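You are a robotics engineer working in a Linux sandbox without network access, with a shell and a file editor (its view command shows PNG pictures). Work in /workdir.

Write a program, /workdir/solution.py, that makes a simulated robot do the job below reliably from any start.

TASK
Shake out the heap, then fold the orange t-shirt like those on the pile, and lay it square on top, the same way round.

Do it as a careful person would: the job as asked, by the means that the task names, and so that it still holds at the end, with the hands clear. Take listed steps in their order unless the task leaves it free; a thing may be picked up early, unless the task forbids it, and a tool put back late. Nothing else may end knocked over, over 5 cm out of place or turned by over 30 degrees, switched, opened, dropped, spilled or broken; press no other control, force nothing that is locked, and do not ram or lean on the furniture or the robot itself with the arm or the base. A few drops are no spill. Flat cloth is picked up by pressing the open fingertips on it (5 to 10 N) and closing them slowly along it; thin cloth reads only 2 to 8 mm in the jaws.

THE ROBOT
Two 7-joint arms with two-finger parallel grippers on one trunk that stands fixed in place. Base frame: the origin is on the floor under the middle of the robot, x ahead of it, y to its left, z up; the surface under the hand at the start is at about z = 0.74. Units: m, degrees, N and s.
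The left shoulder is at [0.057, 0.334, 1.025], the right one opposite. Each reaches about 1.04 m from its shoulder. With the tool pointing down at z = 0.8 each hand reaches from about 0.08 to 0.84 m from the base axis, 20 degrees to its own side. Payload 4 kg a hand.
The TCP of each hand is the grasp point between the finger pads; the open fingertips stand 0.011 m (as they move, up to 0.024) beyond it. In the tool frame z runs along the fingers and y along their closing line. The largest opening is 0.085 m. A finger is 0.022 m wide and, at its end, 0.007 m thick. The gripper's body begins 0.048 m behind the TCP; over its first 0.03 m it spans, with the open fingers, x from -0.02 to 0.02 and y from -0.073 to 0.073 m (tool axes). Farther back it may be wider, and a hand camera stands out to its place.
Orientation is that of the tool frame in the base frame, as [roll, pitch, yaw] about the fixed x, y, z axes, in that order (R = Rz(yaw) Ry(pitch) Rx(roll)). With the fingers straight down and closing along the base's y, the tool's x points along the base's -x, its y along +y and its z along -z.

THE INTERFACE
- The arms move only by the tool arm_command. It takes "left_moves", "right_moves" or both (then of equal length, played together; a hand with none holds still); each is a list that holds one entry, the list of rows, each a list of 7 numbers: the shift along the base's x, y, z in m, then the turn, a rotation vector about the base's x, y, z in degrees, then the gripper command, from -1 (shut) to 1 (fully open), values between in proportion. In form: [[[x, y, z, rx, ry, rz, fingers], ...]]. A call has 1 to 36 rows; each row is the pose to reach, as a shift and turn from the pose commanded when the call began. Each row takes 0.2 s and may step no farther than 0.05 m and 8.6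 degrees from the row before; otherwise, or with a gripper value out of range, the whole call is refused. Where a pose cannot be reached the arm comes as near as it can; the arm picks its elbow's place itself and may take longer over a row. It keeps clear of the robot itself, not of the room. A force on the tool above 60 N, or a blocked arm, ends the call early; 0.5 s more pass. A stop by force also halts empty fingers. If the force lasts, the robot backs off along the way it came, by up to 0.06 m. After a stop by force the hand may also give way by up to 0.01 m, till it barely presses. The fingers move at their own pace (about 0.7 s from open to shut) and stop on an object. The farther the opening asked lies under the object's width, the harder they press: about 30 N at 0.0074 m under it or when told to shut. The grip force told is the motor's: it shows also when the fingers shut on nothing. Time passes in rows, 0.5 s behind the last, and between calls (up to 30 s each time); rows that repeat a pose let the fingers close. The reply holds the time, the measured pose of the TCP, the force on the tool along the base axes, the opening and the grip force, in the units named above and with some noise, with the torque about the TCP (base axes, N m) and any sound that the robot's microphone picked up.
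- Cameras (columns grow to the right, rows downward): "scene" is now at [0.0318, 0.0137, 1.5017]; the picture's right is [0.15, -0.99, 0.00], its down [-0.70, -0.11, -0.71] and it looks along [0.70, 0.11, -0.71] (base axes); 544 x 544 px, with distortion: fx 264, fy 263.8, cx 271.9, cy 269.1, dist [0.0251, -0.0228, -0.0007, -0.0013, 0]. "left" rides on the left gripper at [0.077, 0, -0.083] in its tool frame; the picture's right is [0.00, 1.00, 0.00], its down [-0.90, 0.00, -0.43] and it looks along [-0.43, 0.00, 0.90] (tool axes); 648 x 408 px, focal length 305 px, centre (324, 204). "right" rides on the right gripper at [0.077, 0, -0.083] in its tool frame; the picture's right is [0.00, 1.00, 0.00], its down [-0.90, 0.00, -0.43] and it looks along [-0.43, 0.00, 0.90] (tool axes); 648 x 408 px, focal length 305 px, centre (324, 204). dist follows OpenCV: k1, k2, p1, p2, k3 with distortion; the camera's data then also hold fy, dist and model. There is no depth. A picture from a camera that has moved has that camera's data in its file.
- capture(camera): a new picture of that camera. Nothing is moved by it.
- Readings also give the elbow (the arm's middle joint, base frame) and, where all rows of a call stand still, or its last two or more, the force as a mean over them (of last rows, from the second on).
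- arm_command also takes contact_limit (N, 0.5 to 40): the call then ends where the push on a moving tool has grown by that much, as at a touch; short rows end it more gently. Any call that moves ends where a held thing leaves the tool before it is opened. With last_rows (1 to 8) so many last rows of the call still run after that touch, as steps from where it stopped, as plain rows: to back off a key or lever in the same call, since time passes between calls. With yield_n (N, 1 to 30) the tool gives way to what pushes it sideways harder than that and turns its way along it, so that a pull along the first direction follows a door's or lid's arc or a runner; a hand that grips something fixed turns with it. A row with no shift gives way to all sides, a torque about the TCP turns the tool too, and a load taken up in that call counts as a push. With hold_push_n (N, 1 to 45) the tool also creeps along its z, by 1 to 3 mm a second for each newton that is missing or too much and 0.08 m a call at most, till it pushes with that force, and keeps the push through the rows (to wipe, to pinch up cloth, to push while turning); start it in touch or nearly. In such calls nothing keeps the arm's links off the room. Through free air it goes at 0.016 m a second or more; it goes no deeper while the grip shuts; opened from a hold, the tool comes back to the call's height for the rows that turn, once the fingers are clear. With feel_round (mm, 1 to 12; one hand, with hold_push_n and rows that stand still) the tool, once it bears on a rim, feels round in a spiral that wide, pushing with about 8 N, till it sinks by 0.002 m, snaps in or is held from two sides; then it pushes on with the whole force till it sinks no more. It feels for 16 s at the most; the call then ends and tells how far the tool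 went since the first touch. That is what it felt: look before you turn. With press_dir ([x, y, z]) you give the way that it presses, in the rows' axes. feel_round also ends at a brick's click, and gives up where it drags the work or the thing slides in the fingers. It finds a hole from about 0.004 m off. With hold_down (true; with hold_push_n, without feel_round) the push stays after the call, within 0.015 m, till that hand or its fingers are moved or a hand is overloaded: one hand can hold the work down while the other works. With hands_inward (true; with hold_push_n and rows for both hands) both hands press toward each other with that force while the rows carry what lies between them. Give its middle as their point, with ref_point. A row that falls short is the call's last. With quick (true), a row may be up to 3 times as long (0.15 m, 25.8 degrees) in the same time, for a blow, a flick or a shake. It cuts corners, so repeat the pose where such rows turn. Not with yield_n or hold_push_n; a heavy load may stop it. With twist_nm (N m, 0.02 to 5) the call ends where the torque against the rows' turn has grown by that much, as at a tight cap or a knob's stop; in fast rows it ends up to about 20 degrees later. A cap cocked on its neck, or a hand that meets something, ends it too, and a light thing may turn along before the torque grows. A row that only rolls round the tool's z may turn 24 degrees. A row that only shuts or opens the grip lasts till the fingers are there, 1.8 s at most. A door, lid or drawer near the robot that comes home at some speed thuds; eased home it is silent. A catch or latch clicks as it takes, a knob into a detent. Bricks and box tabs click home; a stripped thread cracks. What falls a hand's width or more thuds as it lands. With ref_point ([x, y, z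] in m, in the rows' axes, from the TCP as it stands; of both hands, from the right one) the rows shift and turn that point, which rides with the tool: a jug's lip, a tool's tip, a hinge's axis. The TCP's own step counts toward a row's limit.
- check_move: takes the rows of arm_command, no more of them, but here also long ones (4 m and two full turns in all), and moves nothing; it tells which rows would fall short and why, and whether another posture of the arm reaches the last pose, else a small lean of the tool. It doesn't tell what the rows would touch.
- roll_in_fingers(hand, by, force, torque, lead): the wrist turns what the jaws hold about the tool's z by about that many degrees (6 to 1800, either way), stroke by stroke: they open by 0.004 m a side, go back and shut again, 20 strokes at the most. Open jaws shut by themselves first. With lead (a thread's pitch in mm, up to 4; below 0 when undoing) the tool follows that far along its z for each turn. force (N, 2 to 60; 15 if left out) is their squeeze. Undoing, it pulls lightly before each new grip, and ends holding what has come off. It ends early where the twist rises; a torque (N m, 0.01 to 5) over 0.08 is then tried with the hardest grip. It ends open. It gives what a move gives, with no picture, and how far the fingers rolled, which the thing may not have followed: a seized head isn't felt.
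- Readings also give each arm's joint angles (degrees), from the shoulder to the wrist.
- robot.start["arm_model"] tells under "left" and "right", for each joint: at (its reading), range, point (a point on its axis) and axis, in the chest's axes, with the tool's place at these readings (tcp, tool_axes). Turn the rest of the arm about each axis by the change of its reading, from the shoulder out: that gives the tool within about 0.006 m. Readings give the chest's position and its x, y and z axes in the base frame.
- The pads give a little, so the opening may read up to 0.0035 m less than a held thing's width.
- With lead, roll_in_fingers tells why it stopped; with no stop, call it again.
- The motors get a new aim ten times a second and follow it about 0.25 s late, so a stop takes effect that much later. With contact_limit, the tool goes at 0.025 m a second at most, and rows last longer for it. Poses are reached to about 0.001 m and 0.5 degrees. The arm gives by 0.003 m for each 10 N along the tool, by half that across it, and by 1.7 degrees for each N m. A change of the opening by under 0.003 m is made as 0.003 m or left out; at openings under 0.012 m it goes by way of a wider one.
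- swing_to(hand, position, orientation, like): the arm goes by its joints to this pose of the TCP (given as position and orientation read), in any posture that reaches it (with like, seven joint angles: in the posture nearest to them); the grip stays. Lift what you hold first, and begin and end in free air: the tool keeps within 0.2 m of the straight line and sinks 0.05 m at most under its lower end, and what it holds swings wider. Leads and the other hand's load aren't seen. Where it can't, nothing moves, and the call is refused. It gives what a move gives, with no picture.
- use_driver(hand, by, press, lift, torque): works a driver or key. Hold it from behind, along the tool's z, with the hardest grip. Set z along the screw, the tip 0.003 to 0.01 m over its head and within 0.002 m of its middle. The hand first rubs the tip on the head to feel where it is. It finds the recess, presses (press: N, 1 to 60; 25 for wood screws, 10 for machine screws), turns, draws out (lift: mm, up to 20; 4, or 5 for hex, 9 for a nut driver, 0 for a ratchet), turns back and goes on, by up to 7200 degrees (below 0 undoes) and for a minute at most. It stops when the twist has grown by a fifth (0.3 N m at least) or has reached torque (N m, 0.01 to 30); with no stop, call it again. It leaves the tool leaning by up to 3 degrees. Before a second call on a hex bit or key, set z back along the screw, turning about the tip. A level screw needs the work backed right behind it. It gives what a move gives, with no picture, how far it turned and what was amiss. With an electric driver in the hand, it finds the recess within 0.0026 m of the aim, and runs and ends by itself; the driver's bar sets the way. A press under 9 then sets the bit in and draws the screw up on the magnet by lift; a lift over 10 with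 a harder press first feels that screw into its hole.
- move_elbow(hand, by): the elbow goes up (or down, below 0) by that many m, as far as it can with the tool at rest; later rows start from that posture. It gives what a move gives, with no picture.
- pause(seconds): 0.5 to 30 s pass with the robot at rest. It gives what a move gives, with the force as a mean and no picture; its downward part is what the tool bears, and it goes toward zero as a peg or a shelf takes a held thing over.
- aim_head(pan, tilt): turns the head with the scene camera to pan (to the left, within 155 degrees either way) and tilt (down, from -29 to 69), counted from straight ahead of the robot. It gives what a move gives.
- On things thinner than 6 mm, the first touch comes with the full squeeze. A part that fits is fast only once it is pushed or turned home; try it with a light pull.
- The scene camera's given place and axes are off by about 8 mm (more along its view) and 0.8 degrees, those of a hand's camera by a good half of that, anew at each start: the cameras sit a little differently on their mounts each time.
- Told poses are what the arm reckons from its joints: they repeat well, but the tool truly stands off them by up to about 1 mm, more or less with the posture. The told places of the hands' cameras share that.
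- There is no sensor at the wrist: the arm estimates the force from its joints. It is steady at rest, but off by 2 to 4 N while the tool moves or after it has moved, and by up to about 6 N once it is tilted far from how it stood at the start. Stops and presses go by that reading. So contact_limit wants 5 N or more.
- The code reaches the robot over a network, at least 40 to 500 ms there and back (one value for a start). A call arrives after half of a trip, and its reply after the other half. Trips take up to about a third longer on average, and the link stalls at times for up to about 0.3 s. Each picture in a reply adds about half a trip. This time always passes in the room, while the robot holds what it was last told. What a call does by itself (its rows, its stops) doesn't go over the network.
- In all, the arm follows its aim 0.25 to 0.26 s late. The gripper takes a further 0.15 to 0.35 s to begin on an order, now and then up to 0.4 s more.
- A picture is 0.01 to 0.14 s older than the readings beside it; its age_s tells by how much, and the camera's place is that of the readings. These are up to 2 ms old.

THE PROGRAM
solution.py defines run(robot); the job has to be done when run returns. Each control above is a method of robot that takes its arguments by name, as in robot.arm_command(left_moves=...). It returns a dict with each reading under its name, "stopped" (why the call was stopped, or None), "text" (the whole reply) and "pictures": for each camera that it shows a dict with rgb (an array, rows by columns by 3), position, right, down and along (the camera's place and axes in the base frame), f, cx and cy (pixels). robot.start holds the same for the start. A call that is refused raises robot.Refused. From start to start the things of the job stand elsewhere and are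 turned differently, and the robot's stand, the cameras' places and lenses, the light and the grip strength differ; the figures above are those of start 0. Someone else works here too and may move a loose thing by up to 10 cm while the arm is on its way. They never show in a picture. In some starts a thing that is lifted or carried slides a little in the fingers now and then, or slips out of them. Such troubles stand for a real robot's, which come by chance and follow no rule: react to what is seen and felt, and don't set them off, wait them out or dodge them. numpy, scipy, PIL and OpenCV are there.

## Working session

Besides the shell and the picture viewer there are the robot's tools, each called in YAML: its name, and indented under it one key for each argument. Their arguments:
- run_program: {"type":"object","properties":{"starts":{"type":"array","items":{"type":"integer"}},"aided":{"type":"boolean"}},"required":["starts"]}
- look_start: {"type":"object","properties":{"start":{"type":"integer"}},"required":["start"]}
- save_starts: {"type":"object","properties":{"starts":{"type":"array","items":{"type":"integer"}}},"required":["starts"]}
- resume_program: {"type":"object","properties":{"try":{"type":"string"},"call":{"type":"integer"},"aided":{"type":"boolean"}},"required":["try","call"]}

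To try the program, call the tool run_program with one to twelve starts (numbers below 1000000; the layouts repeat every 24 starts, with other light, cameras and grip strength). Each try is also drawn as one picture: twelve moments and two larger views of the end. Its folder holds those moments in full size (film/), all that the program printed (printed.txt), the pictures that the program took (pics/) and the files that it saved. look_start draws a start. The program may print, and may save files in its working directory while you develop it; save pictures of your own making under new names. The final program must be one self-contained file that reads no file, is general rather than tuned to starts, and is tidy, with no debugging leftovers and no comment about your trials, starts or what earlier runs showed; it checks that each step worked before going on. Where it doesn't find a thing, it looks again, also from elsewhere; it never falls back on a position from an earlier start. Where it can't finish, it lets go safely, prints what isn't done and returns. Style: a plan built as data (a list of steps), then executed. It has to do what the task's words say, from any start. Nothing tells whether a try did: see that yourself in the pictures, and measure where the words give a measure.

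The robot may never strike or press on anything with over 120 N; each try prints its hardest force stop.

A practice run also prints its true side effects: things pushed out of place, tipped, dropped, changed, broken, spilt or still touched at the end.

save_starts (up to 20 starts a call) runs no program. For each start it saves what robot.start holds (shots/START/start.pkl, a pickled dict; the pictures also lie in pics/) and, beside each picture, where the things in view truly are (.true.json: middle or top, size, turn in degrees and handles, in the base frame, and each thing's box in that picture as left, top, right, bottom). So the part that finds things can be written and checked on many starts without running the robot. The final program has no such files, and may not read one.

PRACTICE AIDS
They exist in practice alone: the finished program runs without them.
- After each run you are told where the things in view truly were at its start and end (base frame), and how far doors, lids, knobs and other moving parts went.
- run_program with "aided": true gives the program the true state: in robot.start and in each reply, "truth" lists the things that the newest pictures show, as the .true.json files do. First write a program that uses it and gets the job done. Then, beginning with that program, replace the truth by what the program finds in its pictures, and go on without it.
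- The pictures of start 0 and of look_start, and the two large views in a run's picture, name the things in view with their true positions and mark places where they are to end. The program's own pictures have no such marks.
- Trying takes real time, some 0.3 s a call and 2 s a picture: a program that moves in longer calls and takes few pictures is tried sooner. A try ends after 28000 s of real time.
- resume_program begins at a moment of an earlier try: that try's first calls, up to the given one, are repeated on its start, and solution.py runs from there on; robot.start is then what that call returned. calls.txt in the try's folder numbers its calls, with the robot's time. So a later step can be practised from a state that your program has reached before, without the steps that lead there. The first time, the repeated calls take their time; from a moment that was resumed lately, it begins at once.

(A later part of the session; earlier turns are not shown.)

View /workdir/view/starts0.png

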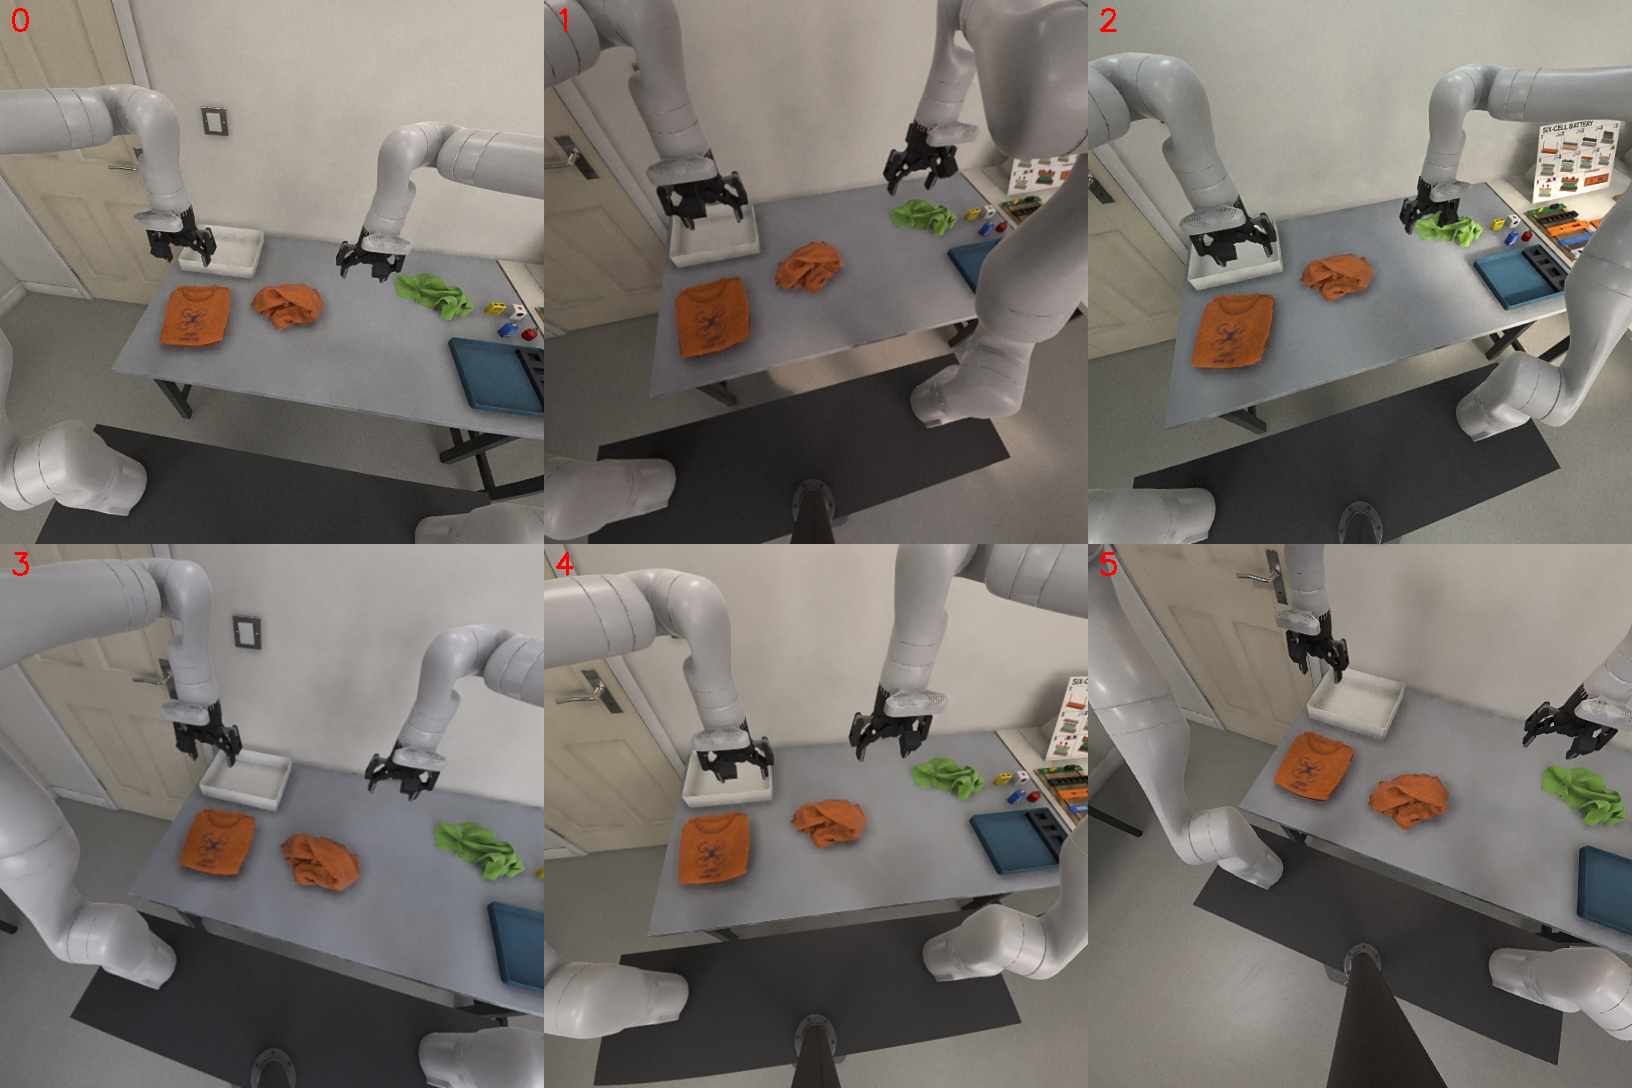

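View /workdir/view/starts1.png

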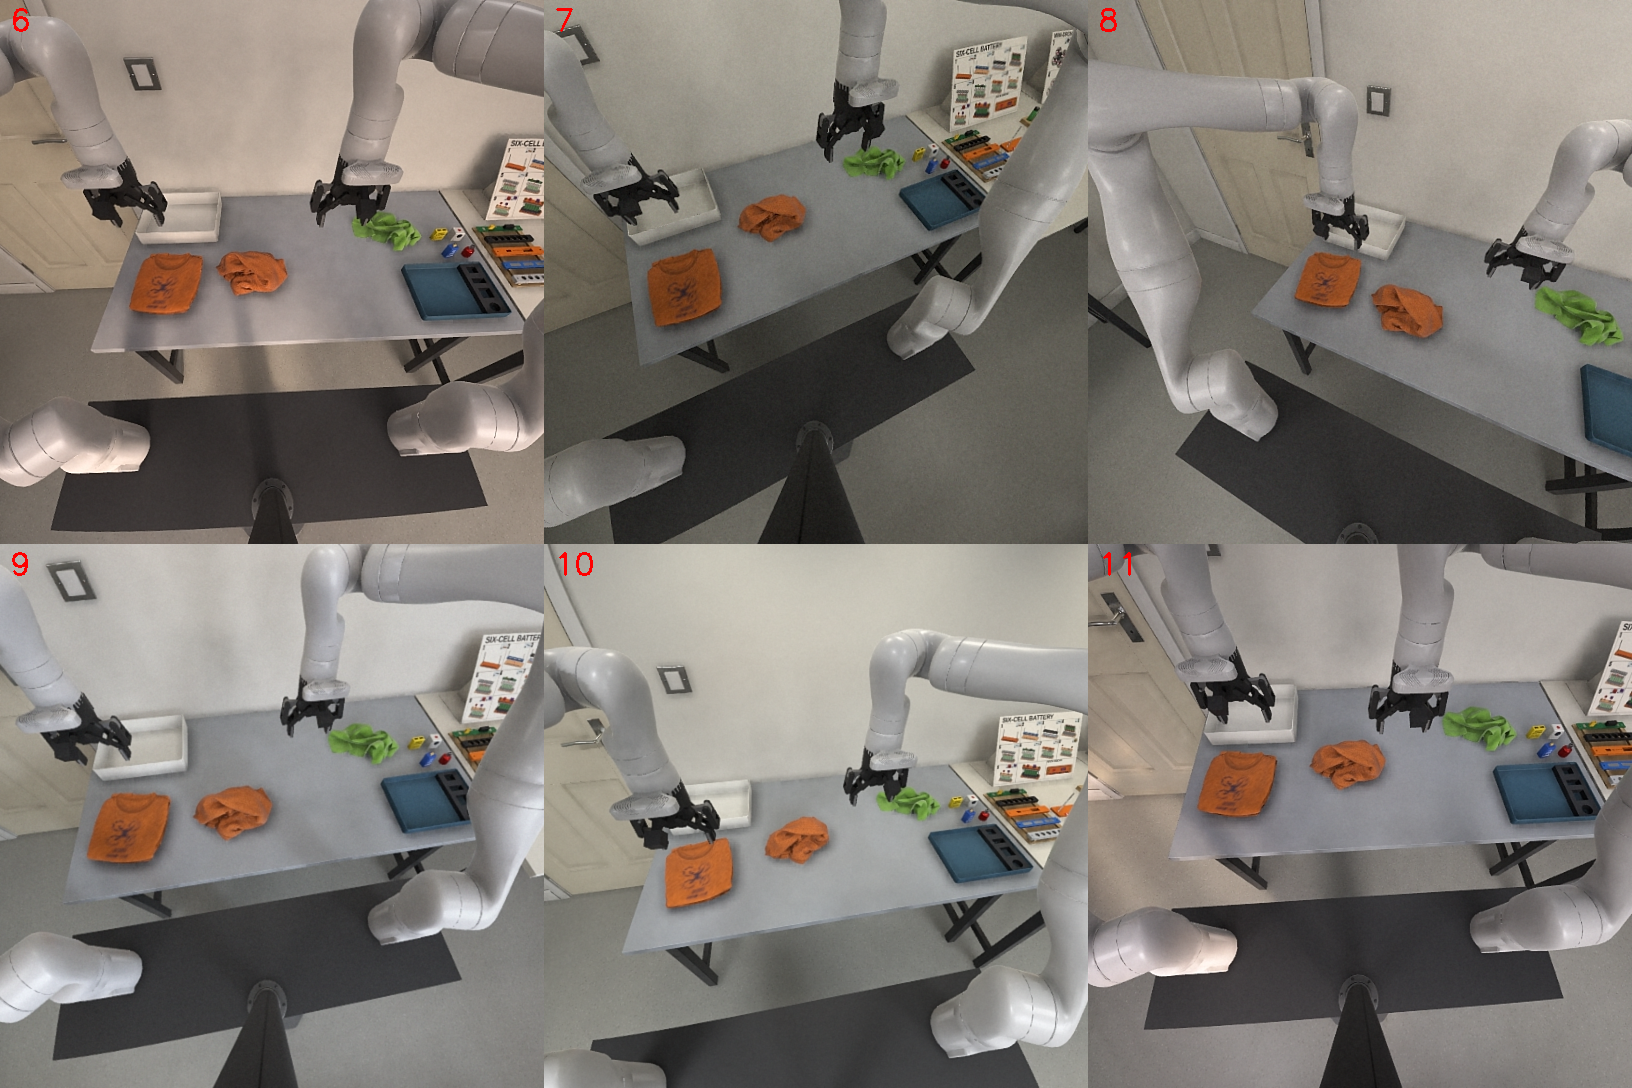

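View /workdir/view/starts2.png

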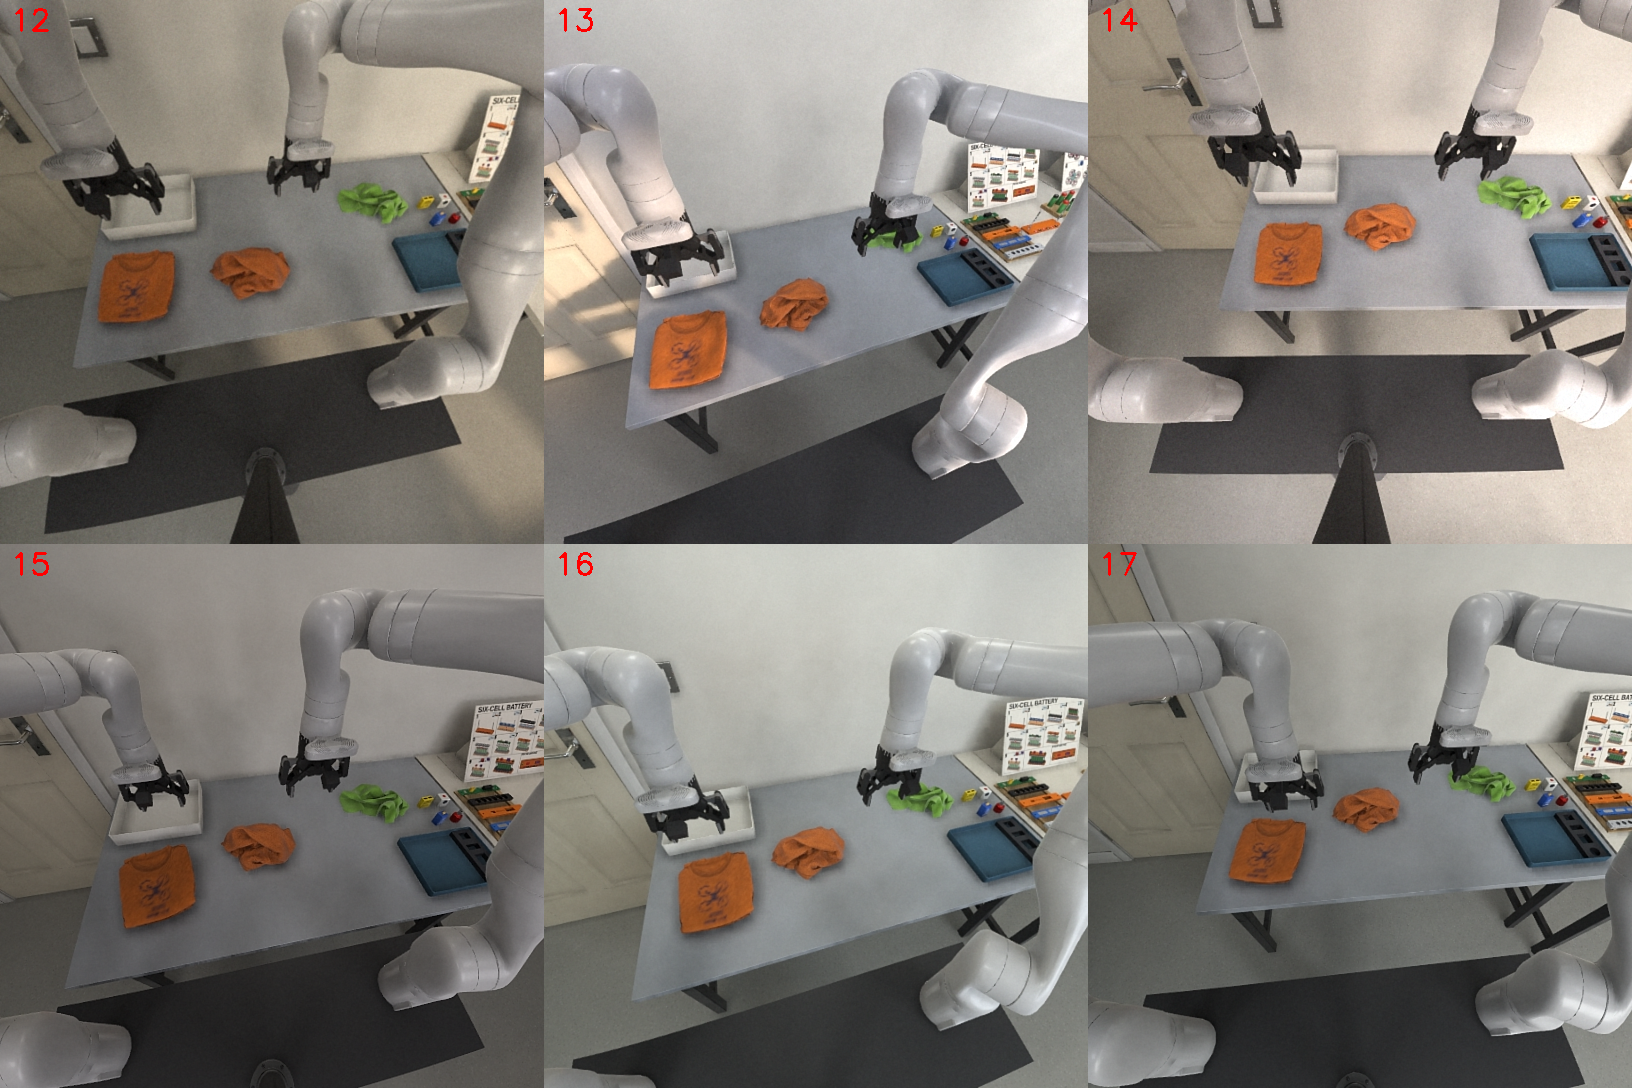

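View /workdir/view/starts3.png

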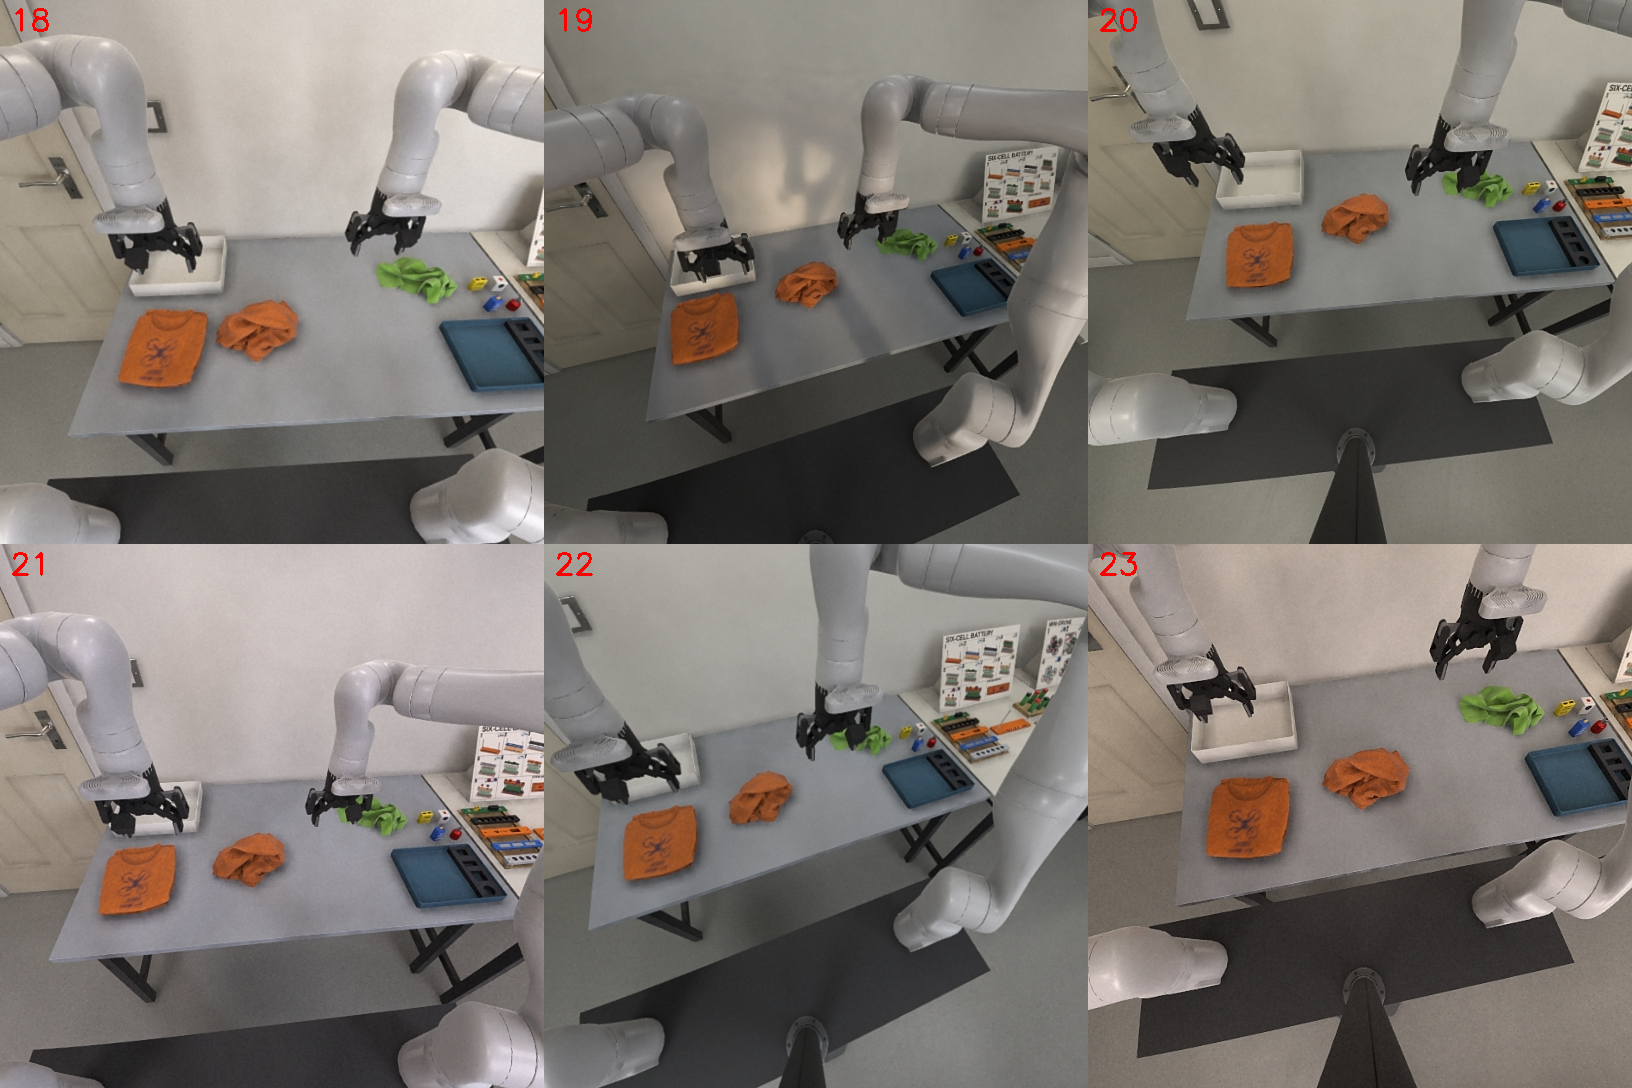

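```bash
cd /workdir; cat > tl.py <<'EOF'
import numpy as np, cv2, json, pickle
def project(pic, P):
    P=np.asarray(P,float); d=P-np.asarray(pic['position'])
    z=d@np.asarray(pic['along']); x=d@np.asarray(pic['right'])/z; y=d@np.asarray(pic['down'])/z
    k=pic.get('dist')
    if k is not None:
        r2=x*x+y*y; g=1+k[0]*r2+k[1]*r2*r2+k[4]*r2**3
        x,y=x*g+2*k[2]*x*y+k[3]*(r2+2*x*x), y*g+k[2]*(r2+2*y*y)+2*k[3]*x*y
        z=np.where(r2>2.5,-1,z)
    u=pic['cx']+pic['f']*x; v=pic['cy']+pic.get('fy',pic['f'])*y
    return np.stack([np.where(z>0,u,-1e3),np.where(z>0,v,-1e3)],-1)
def ortho(pic,z=0.74,xr=(0.1,1.1),yr=(-0.9,0.7),res=0.002):
    xs=np.arange(xr[1],xr[0],-res); ys=np.arange(yr[1],yr[0],-res)
    X,Y=np.meshgrid(xs,ys,indexing='ij')
    uv=project(pic,np.stack([X,Y,np.full_like(X,z)],-1)).astype(np.float32)
    return cv2.remap(pic['rgb'],uv[...,0],uv[...,1],cv2.INTER_CUBIC)
def grid(im,xr=(0.1,1.1),yr=(-0.9,0.7),res=0.002):
    im=im.copy()
    for x in np.arange(np.ceil(xr[0]*10)/10,xr[1],0.1):
        r=int(round((xr[1]-x)/res)); cv2.putText(im,f'{x:.1f}',(0,r),0,0.4,(255,255,0),1)
        for y in np.arange(np.ceil(yr[0]*10)/10,yr[1],0.1):
            c=int(round((yr[1]-y)/res)); cv2.drawMarker(im,(c,r),(255,255,0),cv2.MARKER_CROSS,5)
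    for y in np.arange(np.ceil(yr[0]*10)/10,yr[1],0.1):
        c=int(round((yr[1]-y)/res)); cv2.putText(im,f'{y:.1f}',(c-10,12),0,0.4,(255,255,0),1)
    return im
def load(png):
    p=json.load(open(png[:-4]+'.json')); p['rgb']=cv2.imread(png)[:,:,::-1].copy(); return p
def save(n,im): cv2.imwrite(n,np.ascontiguousarray(im[:,:,::-1]) if im.ndim==3 else im)
EOF
python3 -c "
from tl import *
ims=[]
for i in (0,5,10,16):
    s=pickle.load(open(f'shots/{i}/start.pkl','rb'))
    ims.append(grid(ortho(s['pictures']['scene'])))
save('view/o.png',np.vstack([np.hstack(ims[:2]),np.hstack(ims[2:])]))
"
```

```text
(no output)
```

View /workdir/view/o.png

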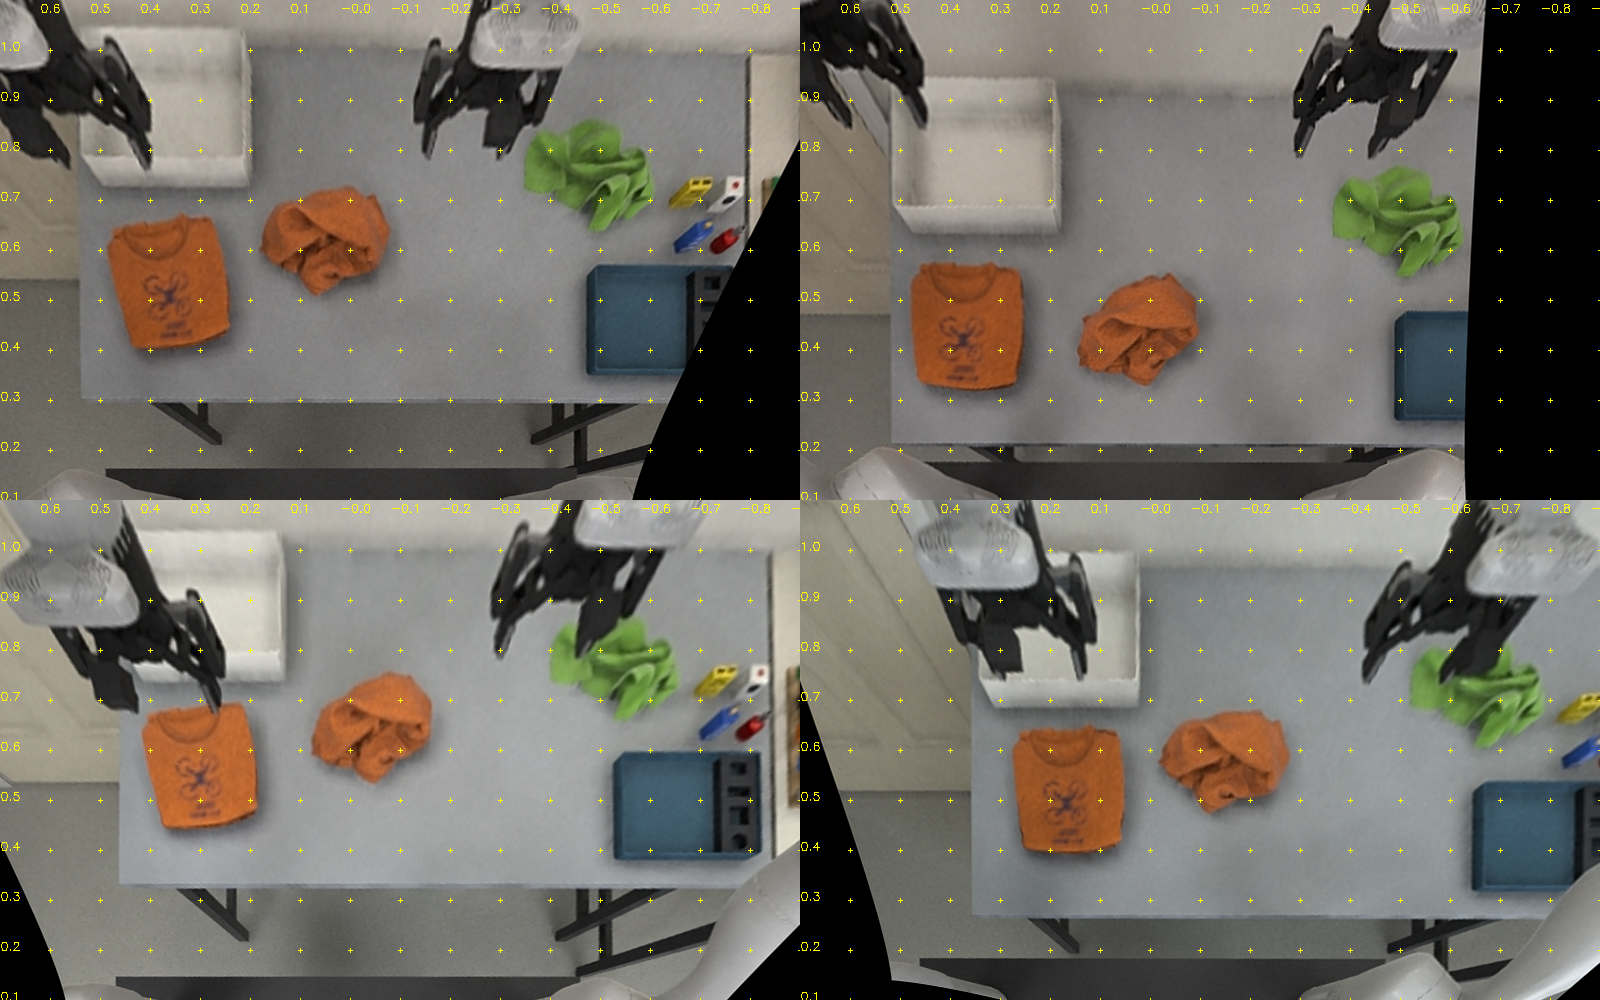

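```bash
cd /workdir; mkdir -p exp; cat > exp/lib.py <<'EOF'
import time, json, pickle
import numpy as np, cv2
from scipy.spatial.transform import Rotation as Rot, Slerp
DOWN = np.diag([-1.0, 1.0, -1.0])
HANDS=('left','right')
def rot(axis, deg): return Rot.from_euler(axis, deg, degrees=True).as_matrix()
def tool(yaw=0, pitch=0, roll=0):
    "pitch>0: fingers point forward (+x before yaw)"
    return rot('z',yaw)@rot('y',-pitch)@rot('z',roll)@DOWN
def project(pic, P):
    P=np.asarray(P,float); d=P-np.asarray(pic['position'])
    z=d@np.asarray(pic['along']); x=d@np.asarray(pic['right'])/z; y=d@np.asarray(pic['down'])/z
    k=pic.get('dist')
    if k is not None:
        r2=x*x+y*y; g=1+k[0]*r2+k[1]*r2*r2+k[4]*r2**3
        x,y=x*g+2*k[2]*x*y+k[3]*(r2+2*x*x), y*g+k[2]*(r2+2*y*y)+2*k[3]*x*y
        z=np.where(r2>2.5,-1,z)
    u=pic['cx']+pic['f']*x; v=pic['cy']+pic.get('fy',pic['f'])*y
    return np.stack([np.where(z>0,u,-1e3),np.where(z>0,v,-1e3)],-1)
class Bot:
    def __init__(s, robot):
        s.r=robot; s.last=robot.start; s.t0=time.time()
        s.grip={h:(1.0 if s.last[h+'_finger_gap']>0.08 else -1.0 if s.last[h+'_finger_gap']<0.012 else s.last[h+'_finger_gap']/0.0425-1) for h in HANDS}
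    def pos(s,h): return np.array(s.last[h+'_position'])
    def R(s,h): return Rot.from_euler('xyz',s.last[h+'_orientation'],degrees=True).as_matrix()
    def gap(s,h): return s.last[h+'_finger_gap']
    def note(s,tag,r=None):
        r=s.last
        print(f"[{time.time()-s.t0:6.0f}s clk {r['clock']:.1f}] {tag}", *[f"{h[0]}:{np.round(s.pos(h),3).tolist()} F{r[h+'_force']} g{r[h+'_finger_gap']:.4f}" for h in HANDS], r['stopped'] or '', flush=True)
    def truth(s):
        for t in s.last.get('truth',[]) or []:
            if isinstance(t,dict) and t.get('name')=='orange t-shirt': print('   ',t); return t
    def rows(s, tracks, **kw):
        "tracks: hand -> list of (pos,R,grip) absolute"
        n=max(len(t) for t in tracks.values())
        for a in range(0,n,36):
            args={}
            for h,t in tracks.items():
                t=t+[t[-1]]*(n-len(t))
                p0,R0=(s.pos(h),s.R(h)) if a==0 else t[a-1][:2]
                args[h+'_moves']=[[[*map(float,p-p0),*map(float,Rot.from_matrix(R@R0.T).as_rotvec(degrees=True)),float(g)] for p,R,g in t[a:a+36]]]
                s.grip[h]=t[min(a+35,n-1)][2]
            s.last=s.r.arm_command(**args,**kw)
            if s.last['stopped']: break
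        return s.last
    def path(s, *keys, step=0.045, turn=8.0, hold=0, **kw):
        "keys: dicts hand->(pos,R,grip) with None = keep; optional n"
        hs=[h for h in HANDS if any(h in k for k in keys)]
        cur={h:(s.pos(h),s.R(h),s.grip[h]) for h in hs}; tr={h:[] for h in hs}
        for k in keys:
            nxt={}
            for h in hs:
                v=list(k.get(h,()))+[None]*3
                nxt[h]=tuple(cur[h][i] if v[i] is None else (np.array(v[i],float) if i<2 else v[i]) for i in range(3))
            st=k.get('step',step)
            n=max([k.get('n',1)]+[int(np.ceil(max(np.linalg.norm(nxt[h][0]-cur[h][0])/st, np.degrees(Rot.from_matrix(nxt[h][1]@cur[h][1].T).magnitude())/turn)-1e-6)) for h in hs])
            for h in hs:
                rv=Rot.from_matrix(nxt[h][1]@cur[h][1].T).as_rotvec()
                for i in range(1,n+1):
                    f=i/n
                    tr[h].append((cur[h][0]+f*(nxt[h][0]-cur[h][0]),Rot.from_rotvec(rv*f).as_matrix()@cur[h][1],cur[h][2]+f*(nxt[h][2]-cur[h][2])))
            cur=nxt
        for h in hs: tr[h]+= [tr[h][-1]]*hold
        return s.rows(tr,**kw)
    def go(s, left=None, right=None, n=1, **kw):
        k={'n':n}
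        if left is not None: k['left']=left
        if right is not None: k['right']=right
        return s.path(k,**kw)
    def cap(s,c):
        r=s.r.capture(camera=c)
        if 'truth' in r: s.last=dict(s.last,truth=r['truth'])
        return r['pictures'][c]
    def head(s,pan,tilt): s.last=s.r.aim_head(pan=pan,tilt=tilt); return s.last
    def pause(s,t): s.last=s.r.pause(seconds=t); return s.last
EOF
cat > exp/e1.py <<'EOF'
def run(robot):
    b=Bot(robot); b.note('start')
    print(robot.start.get('truth'))
    r=b.head(0,55); print(r.keys(), r['pictures'].keys()); b.note('head')
    r=b.go(left=([0.44,0.32,0.98],tool(0,-15),1),right=([0.55,0.02,0.98],tool(0,-15),1)); print(r['pictures'].keys()); print(r['text']); b.note('look')
    b.cap('left'); b.cap('right'); b.note('cap')
    b.go(left=([0.4,0.4,1.05],tool(0,0),1),right=([0.6,0.02,0.85],tool(0,0),1)); b.note('above')
    b.go(right=([0.6,0.02,0.765],None,1),step=0.02); b.note('down')
    b.go(right=(None,None,-1),n=5,hold=2); b.note('closed')
    b.go(right=([0.55,-0.05,1.1],None,None)); b.note('lift')
    b.cap('scene'); b.truth()
    b.go(right=([0.55,-0.05,1.42],tool(45,80),None)); b.note('lift2')
    b.head(0,30)
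    b.cap('scene'); b.truth()
    b.pause(2); b.note('pause')
    b.cap('scene'); b.truth()
EOF
cat exp/lib.py exp/e1.py > solution.py
```

```text
(no output)
```

run_program:
  starts: [0]
  aided: true

```text
start 0: the program ran to its end; ended at 22 s after 14 calls; force stops 0; side effects: club shirt is still touched; picture: runs/004_start0/film.png
truly, at the start (base frame, m): orange t-shirt middle [0.6, 0.022, 0.772], its own corners (two of the hem, then the upper outer ends) [[0.638, -0.027, 0.742], [0.6, 0.039, 0.741], [0.622, 0.132, 0.747], [0.67, 0.05, 0.753]], the middle of its top edge [0.625, 0.141, 0.744], 19% lying open; folded orange t-shirt middle [0.508, 0.322, 0.771], turned -79.0 degrees; folded orange t-shirt middle [0.519, 0.335, 0.75], turned -81.0 degrees
truly, at the end (base frame, m): orange t-shirt middle [0.582, -0.022, 1.381], its own corners (two of the hem, then the upper outer ends) [[0.616, 0.009, 1.177], [0.596, 0.002, 1.388], [0.594, 0.056, 1.36], [0.6, 0.041, 1.427]], the middle of its top edge [0.553, 0.057, 1.365], 9% lying open; folded orange t-shirt middle [0.508, 0.322, 0.771], turned -79.0 degrees; folded orange t-shirt middle [0.519, 0.335, 0.75], turned -81.0 degrees
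, 179.9]
right_force: [-0.7, 0.0, -1.2]
right_wrist_torque: [0.02, -0.03, 0.12]
right_finger_gap: 0.0851
right_grasp_force: 0.0
right_joint angles: [24.5, 60.5, -36.0, 26.3, 21.0, 108.7, 137.8]
right_elbow: [0.3938, -0.185, 1.2349]
left joints allow a turn about the tool's z of: [60.0, -360.0]
right joints allow a turn about the tool's z of: [320.0, -40.0]
chest position: [0.0002, -0.0001, 1.0247]
chest axes: [[1.0, 0.0, 0.0], [0.0, 1.0, 0.0], [0.0, 0.0, 1.0]]
head pan, tilt: [0.0, 54.9]
[     2s clk 2.9] look l:[0.439, 0.319, 0.98] F[0.2, -0.9, -0.5] g0.0851 r:[0.55, 0.02, 0.98] F[-0.7, 0.0, -1.2] g0.0851 
[     4s clk 2.9] cap l:[0.439, 0.319, 0.98] F[0.2, -0.9, -0.5] g0.0851 r:[0.55, 0.02, 0.98] F[-0.7, 0.0, -1.2] g0.0851 
[     6s clk 5.0] above l:[0.4, 0.401, 1.05] F[-0.5, 0.3, 0.5] g0.0851 r:[0.6, 0.02, 0.85] F[0.3, -0.1, 0.3] g0.0851 
[    28s clk 6.8] down l:[0.401, 0.401, 1.05] F[-0.2, 0.7, 0.7] g0.0851 r:[0.601, 0.02, 0.769] F[-0.3, -1.5, 8.5] g0.0860 
[    82s clk 10.4] closed l:[0.4, 0.4, 1.05] F[-0.1, 0.7, 0.8] g0.0851 r:[0.605, 0.022, 0.781] F[0.9, -2.1, 20.4] g0.0200 
[   120s clk 12.7] lift l:[0.401, 0.401, 1.05] F[0.0, 0.7, 0.8] g0.0851 r:[0.545, -0.052, 1.083] F[0.8, -0.1, -1.1] g0.0167 
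    {'name': 'orange t-shirt', 'centre': [0.539, -0.052, 1.032], 'corners': [[0.451, -0.002, 0.998], [0.5, -0.129, 1.024], [0.618, -0.076, 1.025], [0.57, 0.024, 0.99]], 'top_z': 1.104, 'own_corners': [[0.511, -0.03, 0.921], [0.532, -0.047, 1.015], [0.533, 0.002, 0.965], [0.609, -0.024, 1.001]], 'lies_open': 0.13, 'neck': [0.548, 0.021, 0.979]}
[   181s clk 16.8] lift2 l:[0.401, 0.401, 1.05] F[-0.2, 0.8, 0.5] g0.0851 r:[0.55, -0.05, 1.42] F[3.8, 1.7, 2.9] g0.0157 
    {'name': 'orange t-shirt', 'centre': [0.582, -0.022, 1.381], 'corners': [[0.534, -0.063, 1.422], [0.631, -0.085, 1.343], [0.617, 0.046, 1.43], [0.539, 0.064, 1.357]], 'top_z': 1.466, 'own_corners': [[0.616, 0.01, 1.177], [0.596, 0.002, 1.388], [0.593, 0.056, 1.36], [0.6, 0.041, 1.427]], 'lies_open': 0.09, 'neck': [0.553, 0.057, 1.365]}
[   224s clk 21.3] pause l:[0.401, 0.401, 1.05] F[-0.3, 0.6, 0.6] g0.0851 r:[0.55, -0.05, 1.42] F[4.6, 1.4, 2.9] g0.0157 
    {'name': 'orange t-shirt', 'centre': [0.582, -0.022, 1.381], 'corners': [[0.534, -0.063, 1.422], [0.632, -0.085, 1.343], [0.617, 0.046, 1.43], [0.539, 0.064, 1.357]], 'top_z': 1.466, 'own_corners': [[0.616, 0.009, 1.177], [0.596, 0.002, 1.388], [0.594, 0.056, 1.36], [0.6, 0.041, 1.427]], 'lies_open': 0.09, 'neck': [0.553, 0.057, 1.365]}
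```

View /workdir/runs/004_start0/film.png

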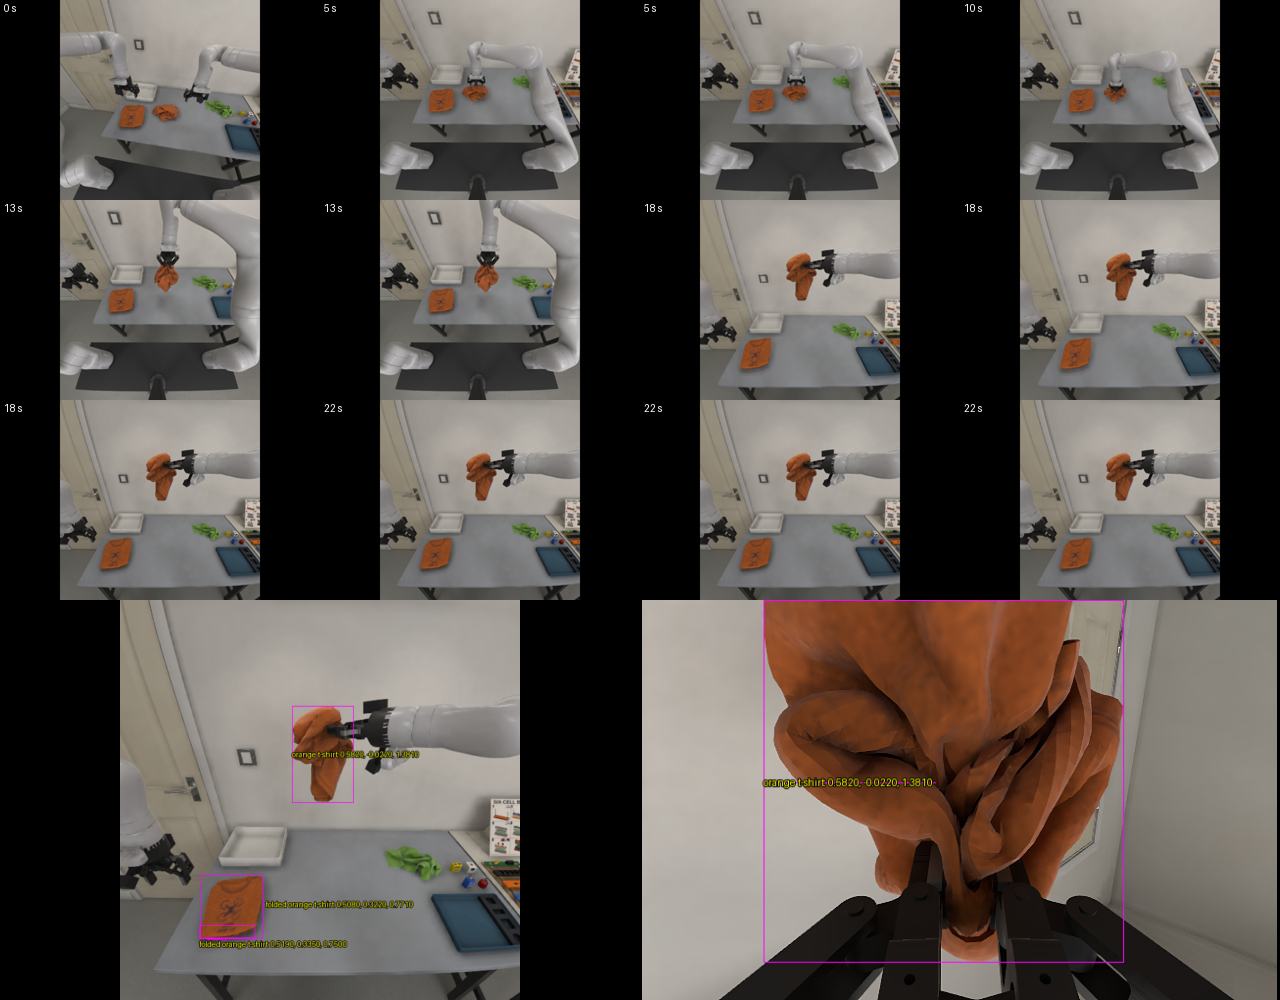

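```bash
cd /workdir/runs/004_start0; ls -R . | head -60; cat calls.txt | cut -c1-250; head -c 3500 printed.txt
```

```text
.:
calls.txt
film
film.png
pics
printed.txt
solution.py

./film:
00_0s.png
01_5s.png
02_5s.png
03_10s.png
04_13s.png
05_13s.png
06_18s.png
07_18s.png
08_18s.png
09_22s.png
10_22s.png
11_22s.png

./pics:
000_left.json
000_left.png
000_right.json
000_right.png
000_scene.json
000_scene.png
003_left.json
003_left.png
004_right.json
004_right.png
011_scene.json
011_scene.png
015_scene.json
015_scene.png
017_scene.json
017_scene.png
1 1.3 s aim_head
2 2.9 s arm_command
3 3.1 s capture
4 3.5 s capture
5 5.0 s arm_command
6 6.8 s arm_command
7 10.4 s arm_command
8 12.7 s arm_command
9 12.9 s capture
10 16.8 s arm_command
11 18.3 s aim_head
12 18.5 s capture
13 21.3 s pause
14 21.5 s capture
[     0s clk 0.0] start l:[0.468, 0.277, 1.053] F[0.0, 0.0, 0.0] g0.0851 r:[0.522, -0.15, 1.013] F[0.0, 0.0, 0.0] g0.0851 
[{'name': 'orange t-shirt', 'centre': [0.6, 0.022, 0.772], 'corners': [[0.503, 0.059, 0.742], [0.541, -0.066, 0.773], [0.681, -0.061, 0.754], [0.612, 0.155, 0.746]], 'top_z': 0.826, 'own_corners': [[0.638, -0.027, 0.742], [0.6, 0.039, 0.741], [0.622, 0.132, 0.747], [0.67, 0.05, 0.753]], 'lies_open': 0.19, 'neck': [0.625, 0.141, 0.744]}, {'name': 'folded orange t-shirt', 'centre': [0.508, 0.322, 0.771], 'size': [0.215, 0.244, 0.021], 'yaw': -79.0, 'tilt': 0, 'foot_top_z': [0.761, 0.781]}, {'name': 'folded orange t-shirt', 'centre': [0.519, 0.335, 0.75], 'size': [0.215, 0.244, 0.021], 'yaw': -81.0, 'tilt': 0, 'foot_top_z': [0.738, 0.762]}]
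dict_keys(['stopped', 'text', 'clock', 'left_position', 'left_orientation', 'left_force', 'left_wrist_torque', 'left_finger_gap', 'left_grasp_force', 'left_joint angles', 'left_elbow', 'right_position', 'right_orientation', 'right_force', 'right_wrist_torque', 'right_finger_gap', 'right_grasp_force', 'right_joint angles', 'right_elbow', 'chest position', 'chest axes', 'head pan, tilt', 'truth', 'pictures']) dict_keys([])
[     1s clk 1.3] head l:[0.468, 0.277, 1.053] F[0.0, 0.0, 0.0] g0.0851 r:[0.522, -0.15, 1.013] F[-0.1, -0.3, -0.2] g0.0851 
dict_keys([])
clock: 2.9
left_position: [0.4394, 0.3193, 0.9801]
left_orientation: [-180.0, -15.0, 179.9]
left_force: [0.2, -0.9, -0.5]
left_wrist_torque: [0.33, -0.04, 0.04]
left_finger_gap: 0.0851
left_grasp_force: 0.1
left_joint angles: [-34.0, 36.8, -59.6, 88.6, 25.2, 86.6, 151.4]
left_elbow: [0.2611, 0.4751, 1.365]
right_position: [0.5497, 0.0196, 0.9801]
right_orientation: [-180.0, -15.0, 179.9]
right_force: [-0.7, 0.0, -1.2]
right_wrist_torque: [0.02, -0.03, 0.12]
right_finger_gap: 0.0851
right_grasp_force: 0.0
right_joint angles: [24.5, 60.5, -36.0, 26.3, 21.0, 108.7, 137.8]
right_elbow: [0.3938, -0.185, 1.2349]
left joints allow a turn about the tool's z of: [60.0, -360.0]
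right joints allow a turn about the tool's z of: [320.0, -40.0]
chest position: [0.0002, -0.0001, 1.0247]
chest axes: [[1.0, 0.0, 0.0], [0.0, 1.0, 0.0], [0.0, 0.0, 1.0]]
head pan, tilt: [0.0, 54.9]
[     2s clk 2.9] look l:[0.439, 0.319, 0.98] F[0.2, -0.9, -0.5] g0.0851 r:[0.55, 0.02, 0.98] F[-0.7, 0.0, -1.2] g0.0851 
[     4s clk 2.9] cap l:[0.439, 0.319, 0.98] F[0.2, -0.9, -0.5] g0.0851 r:[0.55, 0.02, 0.98] F[-0.7, 0.0, -1.2] g0.0851 
[     6s clk 5.0] above l:[0.4, 0.401, 1.05] F[-0.5, 0.3, 0.5] g0.0851 r:[0.6, 0.02, 0.85] F[0.3, -0.1, 0.3] g0.0851 
[    28s clk 6.8] down l:[0.401, 0.401, 1.05] F[-0.2, 0.7, 0.7] g0.0851 r:[0.601, 0.02, 0.769] F[-0.3, -1.5, 8.5] g0.0860 
[    82s clk 10.4] closed l:[0.4, 0.4, 1.05] F[-0.1, 0.7, 0.8] g0.0851 r:[0.605, 0.022, 0.781] F[0.9, -2.1, 20.4] g0.0200 
[   120s clk 12.7] lift l:[0.401, 0.401, 1.05] F[0.0, 0.7, 0.8] g0.0851 r:[0.545, -0.052, 1.083] F[0.8, -0.1, -1.1] g0.0167 
    {'name': 'orange t-shirt', 'centre': [0.539, -0.052, 1.032], 'corners': [[0.451, -0.002, 0.998], [0.5, -0.129, 1.024], [0.618, -0.076, 1.025], [0.57, 0.024, 0.99]], 'top_z': 1.104, 'own_corners': [[0.511, -0.03, 0.921], [0.532, -0.047, 1.015], [0.533, 0.002, 0.965], [0.609, -0.024, 1.001]], 'lies_open': 0.13, 'neck': [0.548, 0.021, 0.979]}
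[   181s clk 16.8] lift2 l:[0.401, 0.401, 1.05] F[-0.2, 0.8, 0.5] g0.0851 r:[0.55, -0.05, 1.42] F[3.8, 1.7, 2.9] g0.0157 
    {'name': 'orange t-shirt', 'centre': [0.582, -0.022, 1.381], 'corners': [[0.534, -0.063,
```

```bash
cd /workdir; which gcc g++ cc clang tcc rustc go; python3 -c "import numba" ; python3 -c "import torch"; python3 -c "import mujoco"; python3 -c "import matplotlib"; python3 -V; lscpu | head -20; python3 -c "
from tl import *
a=load('runs/004_start0/pics/003_left.png');b=load('runs/004_start0/pics/004_right.png')
save('view/a.png',cv2.resize(np.hstack([a['rgb'][:,100:560],b['rgb'][:,100:560]]),None,fx=2,fy=2,interpolation=cv2.INTER_CUBIC))
"
```

```text
Python 3.13.15which: no gcc in (/usr/local/sbin:/usr/local/bin:/usr/sbin:/usr/bin:/sbin:/bin)
which: no g++ in (/usr/local/sbin:/usr/local/bin:/usr/sbin:/usr/bin:/sbin:/bin)
which: no cc in (/usr/local/sbin:/usr/local/bin:/usr/sbin:/usr/bin:/sbin:/bin)
which: no clang in (/usr/local/sbin:/usr/local/bin:/usr/sbin:/usr/bin:/sbin:/bin)
which: no tcc in (/usr/local/sbin:/usr/local/bin:/usr/sbin:/usr/bin:/sbin:/bin)
which: no rustc in (/usr/local/sbin:/usr/local/bin:/usr/sbin:/usr/bin:/sbin:/bin)
which: no go in (/usr/local/sbin:/usr/local/bin:/usr/sbin:/usr/bin:/sbin:/bin)
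Traceback (most recent call last):
  File "<string>", line 1, in <module>
    import numba
ModuleNotFoundError: No module named 'numba'
Traceback (most recent call last):
  File "<string>", line 1, in <module>
    import torch
ModuleNotFoundError: No module named 'torch'
Traceback (most recent call last):
  File "<string>", line 1, in <module>
    import matplotlib
ModuleNotFoundError: No module named 'matplotlib'
bash: lscpu: command not found
```

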